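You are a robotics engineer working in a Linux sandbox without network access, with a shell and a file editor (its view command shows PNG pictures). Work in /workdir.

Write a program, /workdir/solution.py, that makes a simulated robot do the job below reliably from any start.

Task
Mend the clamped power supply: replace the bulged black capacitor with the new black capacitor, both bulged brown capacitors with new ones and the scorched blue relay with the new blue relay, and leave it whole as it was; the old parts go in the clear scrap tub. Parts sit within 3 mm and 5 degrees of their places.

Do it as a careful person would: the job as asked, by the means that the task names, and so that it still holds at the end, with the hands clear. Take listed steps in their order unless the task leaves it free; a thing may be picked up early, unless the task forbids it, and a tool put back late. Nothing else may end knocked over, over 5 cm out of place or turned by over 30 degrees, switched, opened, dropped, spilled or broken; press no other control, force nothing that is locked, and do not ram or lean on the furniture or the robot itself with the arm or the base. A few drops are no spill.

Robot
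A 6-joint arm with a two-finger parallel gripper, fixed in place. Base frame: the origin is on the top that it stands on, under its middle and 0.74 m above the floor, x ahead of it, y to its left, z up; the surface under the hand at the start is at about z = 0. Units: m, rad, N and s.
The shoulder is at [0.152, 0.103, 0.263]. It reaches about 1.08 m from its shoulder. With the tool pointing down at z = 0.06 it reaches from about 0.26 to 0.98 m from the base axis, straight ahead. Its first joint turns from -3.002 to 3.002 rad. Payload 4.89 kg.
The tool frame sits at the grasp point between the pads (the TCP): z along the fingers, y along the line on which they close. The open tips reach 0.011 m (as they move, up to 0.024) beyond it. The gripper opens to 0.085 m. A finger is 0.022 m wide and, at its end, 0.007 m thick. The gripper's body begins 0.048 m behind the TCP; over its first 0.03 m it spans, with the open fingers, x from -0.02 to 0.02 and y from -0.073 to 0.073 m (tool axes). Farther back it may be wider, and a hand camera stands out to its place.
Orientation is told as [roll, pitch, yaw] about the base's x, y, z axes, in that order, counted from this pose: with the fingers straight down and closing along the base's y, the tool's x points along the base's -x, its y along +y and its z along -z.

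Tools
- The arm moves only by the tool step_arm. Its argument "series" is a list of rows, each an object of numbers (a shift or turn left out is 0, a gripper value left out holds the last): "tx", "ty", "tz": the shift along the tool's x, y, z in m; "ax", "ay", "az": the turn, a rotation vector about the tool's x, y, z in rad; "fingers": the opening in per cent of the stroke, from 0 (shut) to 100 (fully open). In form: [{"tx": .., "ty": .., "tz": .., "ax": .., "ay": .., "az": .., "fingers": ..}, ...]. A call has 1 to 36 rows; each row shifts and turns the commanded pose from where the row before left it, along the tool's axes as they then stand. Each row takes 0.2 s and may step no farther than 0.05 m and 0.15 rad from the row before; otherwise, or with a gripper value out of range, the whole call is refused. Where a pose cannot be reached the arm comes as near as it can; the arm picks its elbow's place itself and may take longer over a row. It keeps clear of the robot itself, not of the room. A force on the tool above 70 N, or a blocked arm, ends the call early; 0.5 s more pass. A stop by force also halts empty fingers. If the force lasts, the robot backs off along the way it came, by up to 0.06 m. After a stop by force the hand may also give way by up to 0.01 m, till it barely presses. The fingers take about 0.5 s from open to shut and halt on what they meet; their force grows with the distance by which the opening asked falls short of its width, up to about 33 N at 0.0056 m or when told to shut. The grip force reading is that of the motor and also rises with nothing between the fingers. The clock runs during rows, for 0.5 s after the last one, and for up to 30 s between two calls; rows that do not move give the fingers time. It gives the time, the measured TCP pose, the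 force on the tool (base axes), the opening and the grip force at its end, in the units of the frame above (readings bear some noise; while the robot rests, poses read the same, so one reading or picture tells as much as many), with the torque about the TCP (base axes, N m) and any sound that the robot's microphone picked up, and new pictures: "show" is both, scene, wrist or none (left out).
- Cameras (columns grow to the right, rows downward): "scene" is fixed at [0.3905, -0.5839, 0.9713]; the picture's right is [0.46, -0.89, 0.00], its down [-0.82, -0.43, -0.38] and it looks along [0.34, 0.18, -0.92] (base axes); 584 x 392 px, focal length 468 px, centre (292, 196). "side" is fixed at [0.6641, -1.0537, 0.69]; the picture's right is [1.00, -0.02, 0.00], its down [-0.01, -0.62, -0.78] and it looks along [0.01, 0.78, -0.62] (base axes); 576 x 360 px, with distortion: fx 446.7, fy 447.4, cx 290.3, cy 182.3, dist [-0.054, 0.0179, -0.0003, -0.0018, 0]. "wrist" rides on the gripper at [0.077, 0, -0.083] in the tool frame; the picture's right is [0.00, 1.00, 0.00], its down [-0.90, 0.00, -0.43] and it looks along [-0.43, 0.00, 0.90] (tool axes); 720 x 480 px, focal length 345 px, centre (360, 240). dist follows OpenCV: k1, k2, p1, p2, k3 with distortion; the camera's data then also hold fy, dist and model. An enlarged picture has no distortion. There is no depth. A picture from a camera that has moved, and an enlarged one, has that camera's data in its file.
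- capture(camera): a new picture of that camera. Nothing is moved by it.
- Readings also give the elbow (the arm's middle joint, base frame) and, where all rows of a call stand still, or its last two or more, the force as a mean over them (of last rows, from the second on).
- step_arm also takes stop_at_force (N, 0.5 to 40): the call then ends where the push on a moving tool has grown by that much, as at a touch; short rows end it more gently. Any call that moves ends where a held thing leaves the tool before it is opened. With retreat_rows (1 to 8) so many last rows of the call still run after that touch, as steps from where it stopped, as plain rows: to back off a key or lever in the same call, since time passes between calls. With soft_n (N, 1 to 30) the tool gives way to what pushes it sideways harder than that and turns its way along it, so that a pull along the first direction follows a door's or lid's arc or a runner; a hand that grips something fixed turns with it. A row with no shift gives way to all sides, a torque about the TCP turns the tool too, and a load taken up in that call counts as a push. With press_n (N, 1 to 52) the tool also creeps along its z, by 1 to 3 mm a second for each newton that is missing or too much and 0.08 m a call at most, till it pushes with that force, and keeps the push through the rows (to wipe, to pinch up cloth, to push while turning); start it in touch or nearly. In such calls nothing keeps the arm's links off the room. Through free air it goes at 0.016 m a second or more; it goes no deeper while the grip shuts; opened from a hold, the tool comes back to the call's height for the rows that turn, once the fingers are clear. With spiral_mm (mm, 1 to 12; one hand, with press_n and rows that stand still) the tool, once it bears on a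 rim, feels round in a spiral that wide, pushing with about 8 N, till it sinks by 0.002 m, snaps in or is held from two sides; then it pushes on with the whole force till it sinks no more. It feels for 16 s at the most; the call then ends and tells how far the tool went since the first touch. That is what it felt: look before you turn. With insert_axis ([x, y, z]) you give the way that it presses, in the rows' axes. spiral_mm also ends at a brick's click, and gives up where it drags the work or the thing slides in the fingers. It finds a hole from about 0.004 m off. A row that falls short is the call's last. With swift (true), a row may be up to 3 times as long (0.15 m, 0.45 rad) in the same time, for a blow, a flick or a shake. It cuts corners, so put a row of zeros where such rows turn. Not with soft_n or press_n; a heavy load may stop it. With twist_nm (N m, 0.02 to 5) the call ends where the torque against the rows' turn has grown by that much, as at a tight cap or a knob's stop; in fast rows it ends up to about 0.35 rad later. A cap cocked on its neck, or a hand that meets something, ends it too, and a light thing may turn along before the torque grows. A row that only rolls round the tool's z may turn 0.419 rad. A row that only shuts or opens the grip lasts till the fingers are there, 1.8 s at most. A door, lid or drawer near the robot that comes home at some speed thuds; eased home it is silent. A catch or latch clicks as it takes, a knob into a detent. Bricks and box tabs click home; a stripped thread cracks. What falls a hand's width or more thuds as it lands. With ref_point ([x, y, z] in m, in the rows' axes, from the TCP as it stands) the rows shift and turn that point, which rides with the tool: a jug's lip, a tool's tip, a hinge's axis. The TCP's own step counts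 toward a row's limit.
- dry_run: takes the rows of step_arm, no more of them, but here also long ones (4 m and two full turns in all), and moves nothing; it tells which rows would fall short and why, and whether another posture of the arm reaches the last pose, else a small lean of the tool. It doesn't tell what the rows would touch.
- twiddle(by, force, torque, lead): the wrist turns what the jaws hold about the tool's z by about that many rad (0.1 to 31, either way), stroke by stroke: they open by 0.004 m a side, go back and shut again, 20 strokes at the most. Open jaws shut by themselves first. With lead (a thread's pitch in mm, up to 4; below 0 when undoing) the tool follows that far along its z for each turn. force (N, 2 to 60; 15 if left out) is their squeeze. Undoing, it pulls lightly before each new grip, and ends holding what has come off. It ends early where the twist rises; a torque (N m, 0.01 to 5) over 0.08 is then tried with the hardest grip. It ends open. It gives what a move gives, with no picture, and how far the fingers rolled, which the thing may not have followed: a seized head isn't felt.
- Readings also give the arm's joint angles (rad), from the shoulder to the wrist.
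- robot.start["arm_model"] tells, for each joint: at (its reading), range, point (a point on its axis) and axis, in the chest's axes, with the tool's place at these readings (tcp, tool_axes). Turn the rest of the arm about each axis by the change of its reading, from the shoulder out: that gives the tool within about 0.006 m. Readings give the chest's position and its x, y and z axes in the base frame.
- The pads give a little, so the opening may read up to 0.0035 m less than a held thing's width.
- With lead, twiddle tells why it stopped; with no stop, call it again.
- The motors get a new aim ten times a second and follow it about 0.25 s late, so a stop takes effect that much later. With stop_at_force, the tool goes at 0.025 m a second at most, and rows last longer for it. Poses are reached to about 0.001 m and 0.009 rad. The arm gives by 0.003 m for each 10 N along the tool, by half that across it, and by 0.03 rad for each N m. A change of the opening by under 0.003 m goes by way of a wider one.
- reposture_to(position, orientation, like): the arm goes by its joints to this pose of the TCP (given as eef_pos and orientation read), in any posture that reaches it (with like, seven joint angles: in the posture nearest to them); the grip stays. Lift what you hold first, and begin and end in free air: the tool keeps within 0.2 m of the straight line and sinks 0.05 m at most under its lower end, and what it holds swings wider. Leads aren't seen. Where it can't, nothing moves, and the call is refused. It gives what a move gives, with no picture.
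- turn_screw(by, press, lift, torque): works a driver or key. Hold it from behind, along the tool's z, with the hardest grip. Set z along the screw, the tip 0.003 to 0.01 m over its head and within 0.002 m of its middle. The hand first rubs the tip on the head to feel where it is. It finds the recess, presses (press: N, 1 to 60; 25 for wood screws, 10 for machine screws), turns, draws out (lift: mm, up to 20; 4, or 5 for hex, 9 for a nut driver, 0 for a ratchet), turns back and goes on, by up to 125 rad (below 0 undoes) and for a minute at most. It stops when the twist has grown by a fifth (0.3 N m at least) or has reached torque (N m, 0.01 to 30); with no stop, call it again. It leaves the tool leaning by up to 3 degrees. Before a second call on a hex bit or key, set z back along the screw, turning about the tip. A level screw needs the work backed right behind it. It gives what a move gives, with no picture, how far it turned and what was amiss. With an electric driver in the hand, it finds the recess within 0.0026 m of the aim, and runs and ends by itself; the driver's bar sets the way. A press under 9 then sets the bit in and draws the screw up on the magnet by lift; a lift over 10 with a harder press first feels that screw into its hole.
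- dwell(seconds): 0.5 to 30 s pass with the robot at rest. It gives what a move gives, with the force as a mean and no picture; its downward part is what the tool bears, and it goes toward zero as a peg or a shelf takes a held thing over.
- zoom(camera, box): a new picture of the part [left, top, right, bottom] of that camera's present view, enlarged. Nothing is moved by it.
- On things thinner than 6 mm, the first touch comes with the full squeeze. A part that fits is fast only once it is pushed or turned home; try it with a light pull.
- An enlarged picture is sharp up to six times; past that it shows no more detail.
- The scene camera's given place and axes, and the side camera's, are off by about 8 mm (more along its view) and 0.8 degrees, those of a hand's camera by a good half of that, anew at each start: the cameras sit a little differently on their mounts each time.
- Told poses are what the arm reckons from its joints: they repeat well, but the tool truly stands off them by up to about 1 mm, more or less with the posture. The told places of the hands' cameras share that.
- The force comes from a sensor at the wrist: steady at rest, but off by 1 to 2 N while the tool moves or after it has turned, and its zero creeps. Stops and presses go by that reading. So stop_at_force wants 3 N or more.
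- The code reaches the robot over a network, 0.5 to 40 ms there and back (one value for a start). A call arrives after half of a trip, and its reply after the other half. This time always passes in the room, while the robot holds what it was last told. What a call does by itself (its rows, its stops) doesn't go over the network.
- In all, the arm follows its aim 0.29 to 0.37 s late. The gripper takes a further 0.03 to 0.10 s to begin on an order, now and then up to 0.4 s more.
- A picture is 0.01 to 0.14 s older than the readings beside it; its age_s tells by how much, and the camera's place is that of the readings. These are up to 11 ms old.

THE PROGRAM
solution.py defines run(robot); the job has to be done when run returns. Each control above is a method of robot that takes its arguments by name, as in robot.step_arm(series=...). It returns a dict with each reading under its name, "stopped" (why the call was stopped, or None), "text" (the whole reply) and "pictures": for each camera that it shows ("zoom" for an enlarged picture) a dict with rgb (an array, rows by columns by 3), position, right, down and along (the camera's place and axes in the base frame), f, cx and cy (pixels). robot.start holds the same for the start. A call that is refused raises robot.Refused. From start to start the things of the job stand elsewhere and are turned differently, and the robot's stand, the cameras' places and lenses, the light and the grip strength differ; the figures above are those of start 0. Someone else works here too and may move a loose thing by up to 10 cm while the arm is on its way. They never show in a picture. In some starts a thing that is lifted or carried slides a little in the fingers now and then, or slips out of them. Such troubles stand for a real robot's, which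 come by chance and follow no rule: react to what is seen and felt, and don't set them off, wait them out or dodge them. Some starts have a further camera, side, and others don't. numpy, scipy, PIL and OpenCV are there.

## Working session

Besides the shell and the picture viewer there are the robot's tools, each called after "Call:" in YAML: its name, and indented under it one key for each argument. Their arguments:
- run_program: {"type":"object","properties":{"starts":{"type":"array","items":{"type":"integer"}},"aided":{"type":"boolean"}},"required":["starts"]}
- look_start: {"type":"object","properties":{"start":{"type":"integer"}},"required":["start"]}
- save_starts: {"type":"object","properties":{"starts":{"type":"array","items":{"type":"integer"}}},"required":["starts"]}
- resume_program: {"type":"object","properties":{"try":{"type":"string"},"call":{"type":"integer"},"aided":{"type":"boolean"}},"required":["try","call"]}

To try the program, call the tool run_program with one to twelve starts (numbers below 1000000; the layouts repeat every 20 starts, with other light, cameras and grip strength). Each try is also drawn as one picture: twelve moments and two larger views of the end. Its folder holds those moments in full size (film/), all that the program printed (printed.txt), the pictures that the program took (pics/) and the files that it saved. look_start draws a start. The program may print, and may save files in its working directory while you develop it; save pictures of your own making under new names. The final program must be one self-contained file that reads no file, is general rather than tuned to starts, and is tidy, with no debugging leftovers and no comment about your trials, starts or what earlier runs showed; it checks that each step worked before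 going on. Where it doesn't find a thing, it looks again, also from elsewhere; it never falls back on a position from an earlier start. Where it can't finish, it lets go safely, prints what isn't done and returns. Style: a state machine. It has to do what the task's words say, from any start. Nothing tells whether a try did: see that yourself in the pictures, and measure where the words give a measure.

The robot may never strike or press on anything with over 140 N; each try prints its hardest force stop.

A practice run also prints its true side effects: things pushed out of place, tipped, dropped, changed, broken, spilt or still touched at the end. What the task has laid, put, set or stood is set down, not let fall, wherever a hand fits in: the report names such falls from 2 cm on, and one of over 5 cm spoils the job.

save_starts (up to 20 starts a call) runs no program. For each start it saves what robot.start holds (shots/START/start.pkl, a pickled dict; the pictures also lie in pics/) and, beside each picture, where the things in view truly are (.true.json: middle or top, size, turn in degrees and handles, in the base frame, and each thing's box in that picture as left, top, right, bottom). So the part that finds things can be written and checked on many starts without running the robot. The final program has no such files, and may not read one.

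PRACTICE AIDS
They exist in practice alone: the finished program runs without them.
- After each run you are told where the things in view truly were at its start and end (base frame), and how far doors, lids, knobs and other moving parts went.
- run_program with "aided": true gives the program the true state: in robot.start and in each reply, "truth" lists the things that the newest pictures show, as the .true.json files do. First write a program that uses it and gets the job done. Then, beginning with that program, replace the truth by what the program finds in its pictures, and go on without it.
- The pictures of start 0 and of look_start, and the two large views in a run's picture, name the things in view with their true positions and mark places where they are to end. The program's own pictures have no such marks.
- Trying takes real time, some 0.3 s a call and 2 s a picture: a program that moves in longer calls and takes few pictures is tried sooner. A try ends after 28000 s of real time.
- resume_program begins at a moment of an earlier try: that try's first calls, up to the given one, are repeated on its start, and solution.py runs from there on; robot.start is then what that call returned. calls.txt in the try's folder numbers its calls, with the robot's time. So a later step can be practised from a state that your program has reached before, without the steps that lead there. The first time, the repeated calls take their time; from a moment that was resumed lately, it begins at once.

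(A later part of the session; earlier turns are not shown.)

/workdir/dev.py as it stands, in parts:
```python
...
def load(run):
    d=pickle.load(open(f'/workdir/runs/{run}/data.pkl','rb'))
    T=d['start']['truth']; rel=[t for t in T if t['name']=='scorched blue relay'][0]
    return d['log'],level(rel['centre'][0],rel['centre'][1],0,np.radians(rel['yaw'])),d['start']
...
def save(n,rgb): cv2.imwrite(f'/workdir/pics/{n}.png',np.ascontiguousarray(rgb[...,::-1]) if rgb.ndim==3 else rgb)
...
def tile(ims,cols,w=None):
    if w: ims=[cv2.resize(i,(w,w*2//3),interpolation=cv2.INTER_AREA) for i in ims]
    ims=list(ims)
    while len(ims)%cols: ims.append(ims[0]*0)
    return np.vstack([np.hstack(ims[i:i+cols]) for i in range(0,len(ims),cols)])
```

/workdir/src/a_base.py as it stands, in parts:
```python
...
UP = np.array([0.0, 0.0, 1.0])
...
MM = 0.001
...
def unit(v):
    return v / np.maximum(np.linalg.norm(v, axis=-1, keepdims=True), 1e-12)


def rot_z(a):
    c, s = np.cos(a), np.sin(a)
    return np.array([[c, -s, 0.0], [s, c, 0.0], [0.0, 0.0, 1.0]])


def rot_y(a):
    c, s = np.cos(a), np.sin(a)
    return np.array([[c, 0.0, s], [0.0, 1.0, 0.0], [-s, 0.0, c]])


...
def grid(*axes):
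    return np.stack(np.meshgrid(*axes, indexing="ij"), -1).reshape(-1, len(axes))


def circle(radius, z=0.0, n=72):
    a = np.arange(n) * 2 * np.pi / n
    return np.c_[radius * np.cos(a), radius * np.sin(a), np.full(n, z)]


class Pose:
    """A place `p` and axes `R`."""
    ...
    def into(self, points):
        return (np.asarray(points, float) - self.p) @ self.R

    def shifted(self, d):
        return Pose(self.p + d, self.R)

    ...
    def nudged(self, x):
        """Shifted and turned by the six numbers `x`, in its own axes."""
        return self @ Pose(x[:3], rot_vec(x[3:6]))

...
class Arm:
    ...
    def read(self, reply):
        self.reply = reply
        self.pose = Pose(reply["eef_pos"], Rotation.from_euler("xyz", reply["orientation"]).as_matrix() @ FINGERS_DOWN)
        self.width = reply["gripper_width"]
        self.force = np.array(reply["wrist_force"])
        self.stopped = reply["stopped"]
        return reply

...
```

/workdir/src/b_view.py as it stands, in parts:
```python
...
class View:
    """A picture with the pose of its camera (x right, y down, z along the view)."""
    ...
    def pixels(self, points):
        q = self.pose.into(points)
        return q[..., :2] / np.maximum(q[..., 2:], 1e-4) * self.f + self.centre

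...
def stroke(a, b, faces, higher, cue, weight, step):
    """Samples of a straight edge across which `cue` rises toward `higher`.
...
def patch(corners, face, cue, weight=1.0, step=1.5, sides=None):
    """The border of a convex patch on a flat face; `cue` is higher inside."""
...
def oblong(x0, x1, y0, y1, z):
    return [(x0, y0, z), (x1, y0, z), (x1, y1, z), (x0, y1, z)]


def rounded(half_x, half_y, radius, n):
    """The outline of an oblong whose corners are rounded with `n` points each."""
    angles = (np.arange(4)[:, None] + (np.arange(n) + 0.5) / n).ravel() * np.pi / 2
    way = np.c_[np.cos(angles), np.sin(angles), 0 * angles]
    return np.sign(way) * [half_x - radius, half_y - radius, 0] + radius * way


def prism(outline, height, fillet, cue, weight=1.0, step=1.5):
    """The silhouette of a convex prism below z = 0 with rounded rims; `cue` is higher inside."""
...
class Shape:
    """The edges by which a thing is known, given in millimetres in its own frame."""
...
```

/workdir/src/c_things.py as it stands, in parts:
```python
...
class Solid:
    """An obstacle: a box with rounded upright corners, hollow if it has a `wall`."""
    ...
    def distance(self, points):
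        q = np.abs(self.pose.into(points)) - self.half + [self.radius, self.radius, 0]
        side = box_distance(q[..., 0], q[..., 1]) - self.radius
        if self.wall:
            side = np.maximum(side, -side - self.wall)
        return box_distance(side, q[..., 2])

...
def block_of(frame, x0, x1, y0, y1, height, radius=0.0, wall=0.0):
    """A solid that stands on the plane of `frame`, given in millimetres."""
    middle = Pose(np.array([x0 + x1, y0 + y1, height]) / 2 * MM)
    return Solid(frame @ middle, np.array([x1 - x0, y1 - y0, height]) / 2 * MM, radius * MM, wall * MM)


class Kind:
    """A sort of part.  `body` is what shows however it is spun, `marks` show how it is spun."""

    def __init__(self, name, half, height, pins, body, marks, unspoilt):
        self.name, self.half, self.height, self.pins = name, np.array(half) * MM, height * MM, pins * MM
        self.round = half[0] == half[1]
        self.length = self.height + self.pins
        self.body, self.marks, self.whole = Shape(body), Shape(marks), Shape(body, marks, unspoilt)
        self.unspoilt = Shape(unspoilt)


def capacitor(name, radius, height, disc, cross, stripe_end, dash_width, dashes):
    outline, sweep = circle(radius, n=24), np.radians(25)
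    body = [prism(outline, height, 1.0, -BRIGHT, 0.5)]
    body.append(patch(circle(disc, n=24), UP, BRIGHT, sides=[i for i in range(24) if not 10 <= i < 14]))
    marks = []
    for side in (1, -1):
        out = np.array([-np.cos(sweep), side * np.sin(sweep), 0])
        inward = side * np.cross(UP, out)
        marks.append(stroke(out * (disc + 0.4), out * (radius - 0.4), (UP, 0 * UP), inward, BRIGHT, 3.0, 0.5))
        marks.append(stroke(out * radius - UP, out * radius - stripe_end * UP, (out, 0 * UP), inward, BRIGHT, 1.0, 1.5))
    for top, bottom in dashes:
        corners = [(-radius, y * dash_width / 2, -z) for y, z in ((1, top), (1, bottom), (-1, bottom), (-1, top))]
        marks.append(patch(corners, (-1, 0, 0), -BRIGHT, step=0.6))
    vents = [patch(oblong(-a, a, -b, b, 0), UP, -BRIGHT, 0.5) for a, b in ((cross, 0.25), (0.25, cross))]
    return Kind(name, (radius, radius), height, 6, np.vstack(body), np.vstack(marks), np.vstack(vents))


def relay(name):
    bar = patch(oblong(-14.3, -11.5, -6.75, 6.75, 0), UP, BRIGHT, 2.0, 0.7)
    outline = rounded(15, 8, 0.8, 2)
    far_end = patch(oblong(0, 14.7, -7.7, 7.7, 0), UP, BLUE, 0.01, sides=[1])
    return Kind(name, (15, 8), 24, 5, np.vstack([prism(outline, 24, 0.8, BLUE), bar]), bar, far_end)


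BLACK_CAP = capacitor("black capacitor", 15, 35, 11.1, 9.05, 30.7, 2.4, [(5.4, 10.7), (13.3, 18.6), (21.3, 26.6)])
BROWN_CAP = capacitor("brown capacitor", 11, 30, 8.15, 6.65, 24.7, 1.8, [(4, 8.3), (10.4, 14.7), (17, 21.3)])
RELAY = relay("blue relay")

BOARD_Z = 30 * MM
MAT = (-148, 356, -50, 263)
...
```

View /workdir/pics/a.png

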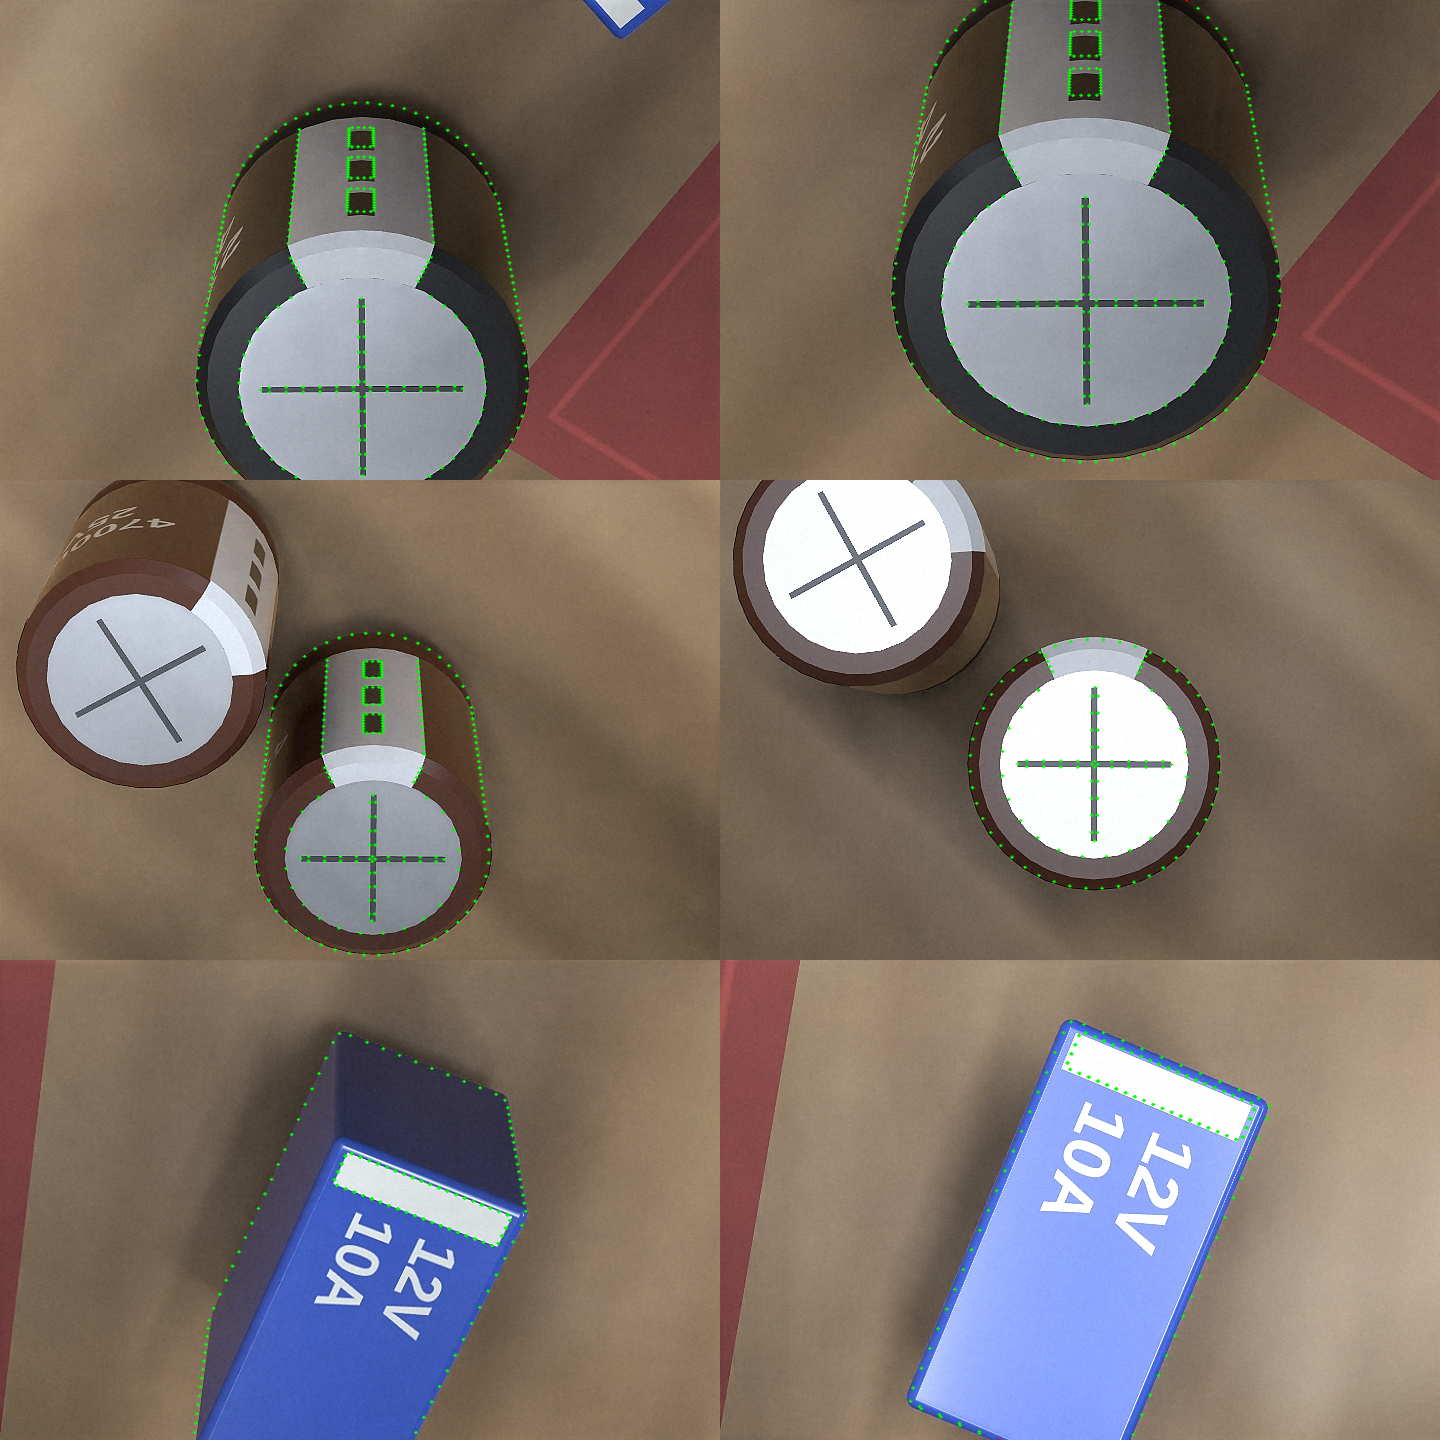

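View /workdir/pics/b.png

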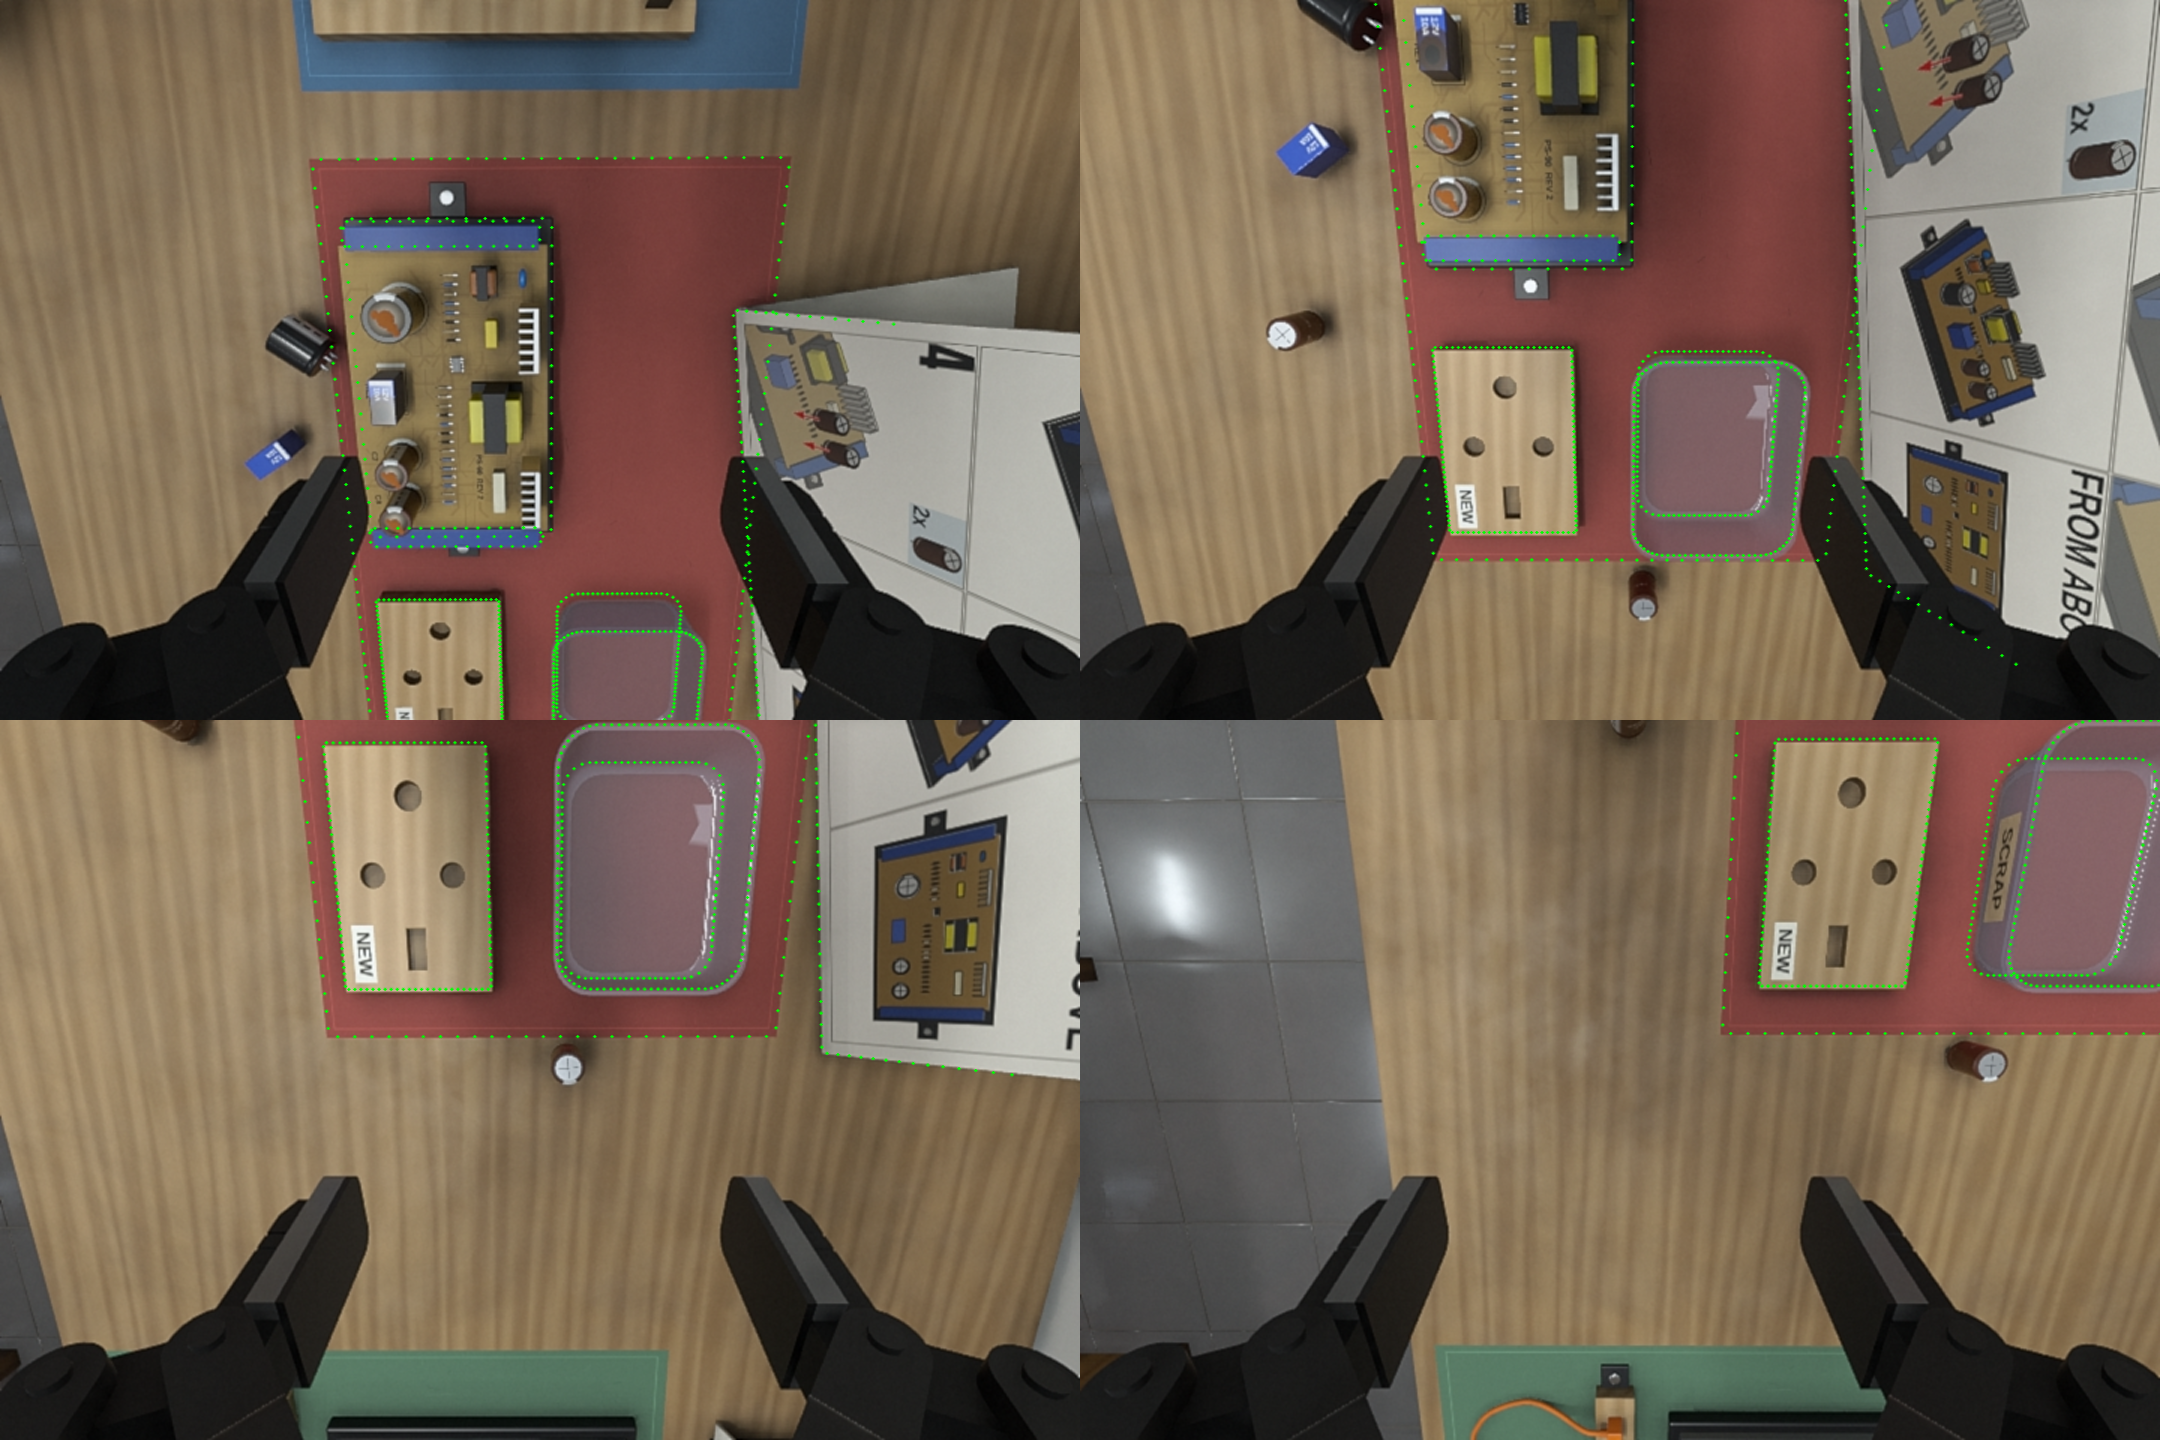

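```bash
cd /workdir; python - <<'E'
s=open('src/c_things.py').read()
a=s.index('class Kind:')
s=s[:a]+'''class Kind:
    """A sort of part, given in millimetres.

    Its `body` looks the same however it is spun, its `marks` show the spin, and its `fine` print
    serves the last fit.  An old one is less blue at the points `hurt` than at the points `sound`.
    """

    def __init__(self, name, half, height, pins, body, marks, fine, hurt, sound):
        self.name, self.half, self.height = name, np.array(half) * MM, height * MM
        self.length = (height + pins) * MM
        self.round = half[0] == half[1]
        self.body, self.marks, self.whole = Shape(*body), Shape(*marks), Shape(*body, *marks, *fine)
        self.hurt, self.sound = hurt * MM, sound * MM

    def solid(self, pose):
        return Solid(pose @ Pose(-self.length / 2 * UP), [*self.half, self.length / 2], self.half[0] * self.round)

    def hull(self, pose):
        """Points that span the body and the tips of the pins."""
        ring = circle(self.half[0], n=24) if self.round else rounded(*self.half, 0, 1)
        return pose.out(np.vstack([ring, ring - self.height * UP, ring * (0.4 if self.round else 0.7) - self.length * UP]))

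    def middle(self, pose):
        return pose.out(-self.height / 2 * UP)

    def resting(self, R, place):
        """The pose with the axes `R` in which it rests on the point `place`."""
        pose = Pose(R[:, 2] * self.height / 2, R)
        return pose.shifted(place - self.hull(pose)[:, 2].min() * UP)

    def attitudes(self):
        """The ways in which it can rest, each with the headings that look different."""
        quarter, all_round = np.pi / 2, np.radians(np.arange(0, 360, 10))
        if self.round:
            return [(np.eye(3), [0.0]), (rot_y(quarter), all_round), (rot_y(np.pi), [0.0])]
        sides = [rot_y(quarter) @ rot_z(k * quarter) for k in range(4)]
        return [(R, all_round) for R in [np.eye(3)] + sides] + [(rot_y(np.pi), all_round[:18])]


def capacitor(name, radius, height, disc, cross, stripe_end, dash_width, dashes):
    body = [prism(circle(radius, n=24), height, 1.0, -BRIGHT, 0.5),
            patch(circle(disc, n=24), UP, BRIGHT, sides=[i for i in range(24) if not 10 <= i < 14])]
    marks, sweep = [], np.radians(25)
    for side in (1, -1):
        out = np.array([-np.cos(sweep), side * np.sin(sweep), 0])
        inward = side * np.cross(UP, out)
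        marks.append(stroke(out * (disc + 0.4), out * (radius - 0.4), (UP, 0 * UP), inward, BRIGHT, 3.0, 0.5))
        marks.append(stroke(out * radius - UP, out * radius - stripe_end * UP, (out, 0 * UP), inward, BRIGHT, 1.0, 1.5))
    fine = [patch(oblong(-a, a, -b, b, 0), UP, -BRIGHT, 0.5) for a, b in ((cross, 0.25), (0.25, cross))]
    for top, bottom in dashes:
        corners = [(-radius, y * dash_width / 2, -z) for y, z in ((1, top), (1, bottom), (-1, bottom), (-1, top))]
        fine.append(patch(corners, (-1, 0, 0), -BRIGHT, step=0.6))
    return Kind(name, (radius, radius), height, 6, body, marks, fine,
                circle(0.2 * disc, n=12), circle(0.93 * disc, n=12))


def relay(name):
    bar = patch(oblong(-14.3, -11.5, -6.75, 6.75, 0), UP, BRIGHT, 2.0, 0.7)
    return Kind(name, (15, 8), 24, 5, [prism(rounded(15, 8, 0.8, 2), 24, 0.8, BLUE), bar], [bar], [],
                circle(3.0, n=12) + [7, 0, 0], grid([-10.7], np.arange(-6, 7), [0]))


BLACK_CAP = capacitor("black capacitor", 15, 35, 11.1, 9.05, 30.7, 2.4, [(5.4, 10.7), (13.3, 18.6), (21.3, 26.6)])
BROWN_CAP = capacitor("brown capacitor", 11, 30, 8.15, 6.65, 24.7, 1.8, [(4, 8.3), (10.4, 14.7), (17, 21.3)])
RELAY = relay("blue relay")

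# The design of the station, in millimetres in its own frame.
BOARD_Z = 30 * MM
SOCKETS = [("C1", BLACK_CAP, -55, 10), ("C7", BROWN_CAP, 47, 4), ("C8", BROWN_CAP, 80, 4), ("RL1", RELAY, 0, 0)]
LABELS = np.array([(-55, -13.8, 7), (0, -16, 10.5), (47, -16, 7), (80, -16, 7), (53.5, 56, 15), (72.3, 56, 16)])
MAT = (-148, 356, -50, 263)
WORK_AREA = (-186, 560, -300, 330)
CLAMP = [(-110, 125, -30, 107, 14), (-134, 148, 26, 50, 9), (-100, 110, -27, 103, 30),
         (-108, -93, -23, 99, 34), (103, 118, -23, 99, 34)]
FITTINGS = [(-80, -33, 36, 48, 33), (-5, 84, 29, 40, 33), (-25, -14, 40, 49, 34), (-78, -50, 50, 70, 50),
            (-40, -18, 57, 68, 45), (-8, 34, 52, 89, 60), (50, 87, 60, 71, 41),
            (-58, -13, 84, 98, 62), (44, 95, 84, 98, 62)]
NEIGHBOURS = [(-700, -205, -45, 500, 55), (-700, -170, 290, 500, 270), (600, 1200, -200, 500, 70),
              (560, 1200, 260, 500, 270)]
STATION = Shape(patch(oblong(*MAT, 0), UP, RED, step=12),
                patch(oblong(-110, 125, -30, 107, 10), UP, -RED, step=12),
                *(patch(oblong(x, x + 15, -23, 99, 33), UP, BLUE, 2.0, 8) for x in (-108, 103)))
TUB = Shape(patch(rounded(72, 57, 24, 5) + 45 * UP, UP, BLUE, step=4), patch(rounded(66, 51, 18, 5), UP, BLUE, 0.5, 4))
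BLOCK = Shape(patch(oblong(-72, 72, -48, 48, 14), UP, BRIGHT, step=4))
CARD = Shape(patch([(-210, 0, 0), (210, 0, 0), (210, 50, 100), (-210, 50, 100)], unit(np.array([0, -2, 1])), BLUE,
                   step=8, sides=[0, 1, 3]))


@dataclass(eq=False)
class Part:
    """One part and where it is: "socket", "loose", "hand", "tub" or "missing"."""
    kind: Kind
    old: bool
    where: str
    pose: Pose

    @property
    def name(self):
        return ("old " if self.old else "new ") + self.kind.name

    @property
    def middle(self):
        return self.kind.middle(self.pose)

    @property
    def upright(self):
        return self.pose.R[2, 2] > 0.9


class Bench:
    """All that is known of the workplace."""

    def __init__(self, station):
        self.station = station
        self.tub = self.block = self.card = None
        self.parts, self.strangers = [], []

    def seat(self, kind, x, y):
        return self.station @ Pose([x * MM, y * MM, BOARD_Z + kind.height])

    def furniture(self):
        solids = [block_of(self.station, *box) for box in CLAMP + FITTINGS + NEIGHBOURS]
        if self.tub:
            solids += [block_of(self.tub, -72, 72, -57, 57, 46, 24, wall=8), block_of(self.tub, -66, 66, -51, 51, 4, 18)]
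        if self.block:
            solids.append(block_of(self.block, -72, 72, -48, 48, 14))
        card, half = (self.card, 213) if self.card else (self.station @ Pose([0.1, 0.235, 0]), 400)
        return solids + [block_of(card, -half, half, 0.45 * z - 2, 200, z + 45) for z in range(0, 270, 45)]

    def solids(self, without=None):
        return self.furniture() + [part.kind.solid(part.pose) for part in self.parts
                                   if part is not without and part.where in ("socket", "loose", "tub")]

    def ground(self, points):
        """The points, brought to the height of what a part would rest on there."""
        z = np.zeros(len(points))
        for frame, (x0, x1, y0, y1, height) in ((self.station, CLAMP[2]), (self.block, (-72, 72, -48, 48, 14)),
                                                (self.tub, (-66, 66, -51, 51, 4))):
            if frame:
                x, y = frame.into(points)[:, :2].T / MM
                z[(x0 < x) & (x < x1) & (y0 < y) & (y < y1)] = height * MM
        return np.c_[points[:, :2], z + self.station.p[2]]

    def in_tub(self, point):
        return self.tub is not None and (np.abs(self.tub.into(point)[:2]) < [0.066, 0.051]).all()


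def gaps(solids, points):
    return np.min([solid.distance(points) for solid in solids], 0)
'''
open('src/c_things.py','w').write(s)
E
cat > t8.py <<'E'
from dev import *
log,S,st=load('007_start39'); log3,S3,st3=load('006_start3')
p,R,x=pickle.load(open('/tmp/S39.pkl','rb')); S=Pose(p,R); corr=Pose().nudged(x)
def wire(im,v,solids,k):
    for s in solids:
        c=s.corners(); n=len(c)//2; q=((v.pixels(c)+0.5)*k-0.5)
        if v.pose.into(c)[:,2].min()<0.02: continue
        q=np.clip(q,-9999,9999).astype(np.int32)
        cv2.polylines(im,[q[:n]],True,(0,255,0),1,cv2.LINE_AA); cv2.polylines(im,[q[n:]],True,(0,120,255),1,cv2.LINE_AA)
    return im
ims=[]
B=Bench(S)
for l in [l for l in log if l['tag']=='cal'][:2]+[l for l in log if l['tag']=='wide'][:1]:
    v=View(l['pic'],corr); ims.append(wire(cv2.resize(v.rgb,None,fx=1.5,fy=1.5),v,B.furniture()[:14],1.5))
c3=Pose().nudged(np.array([-0.88,-1.57,-4.85,-7.79,-2.22,-0.96])/1000)
v=View([l for l in log3 if l['tag']=='survey'][1]['pic'],c3); im=wire(cv2.resize(v.rgb,None,fx=4,fy=4,interpolation=cv2.INTER_CUBIC),v,Bench(S3).furniture()[:14],4)
ims.append(im[450:1170,1500:2580])
save('a',tile(ims,2))
E
python t8.py
```

```text
(no output)
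```

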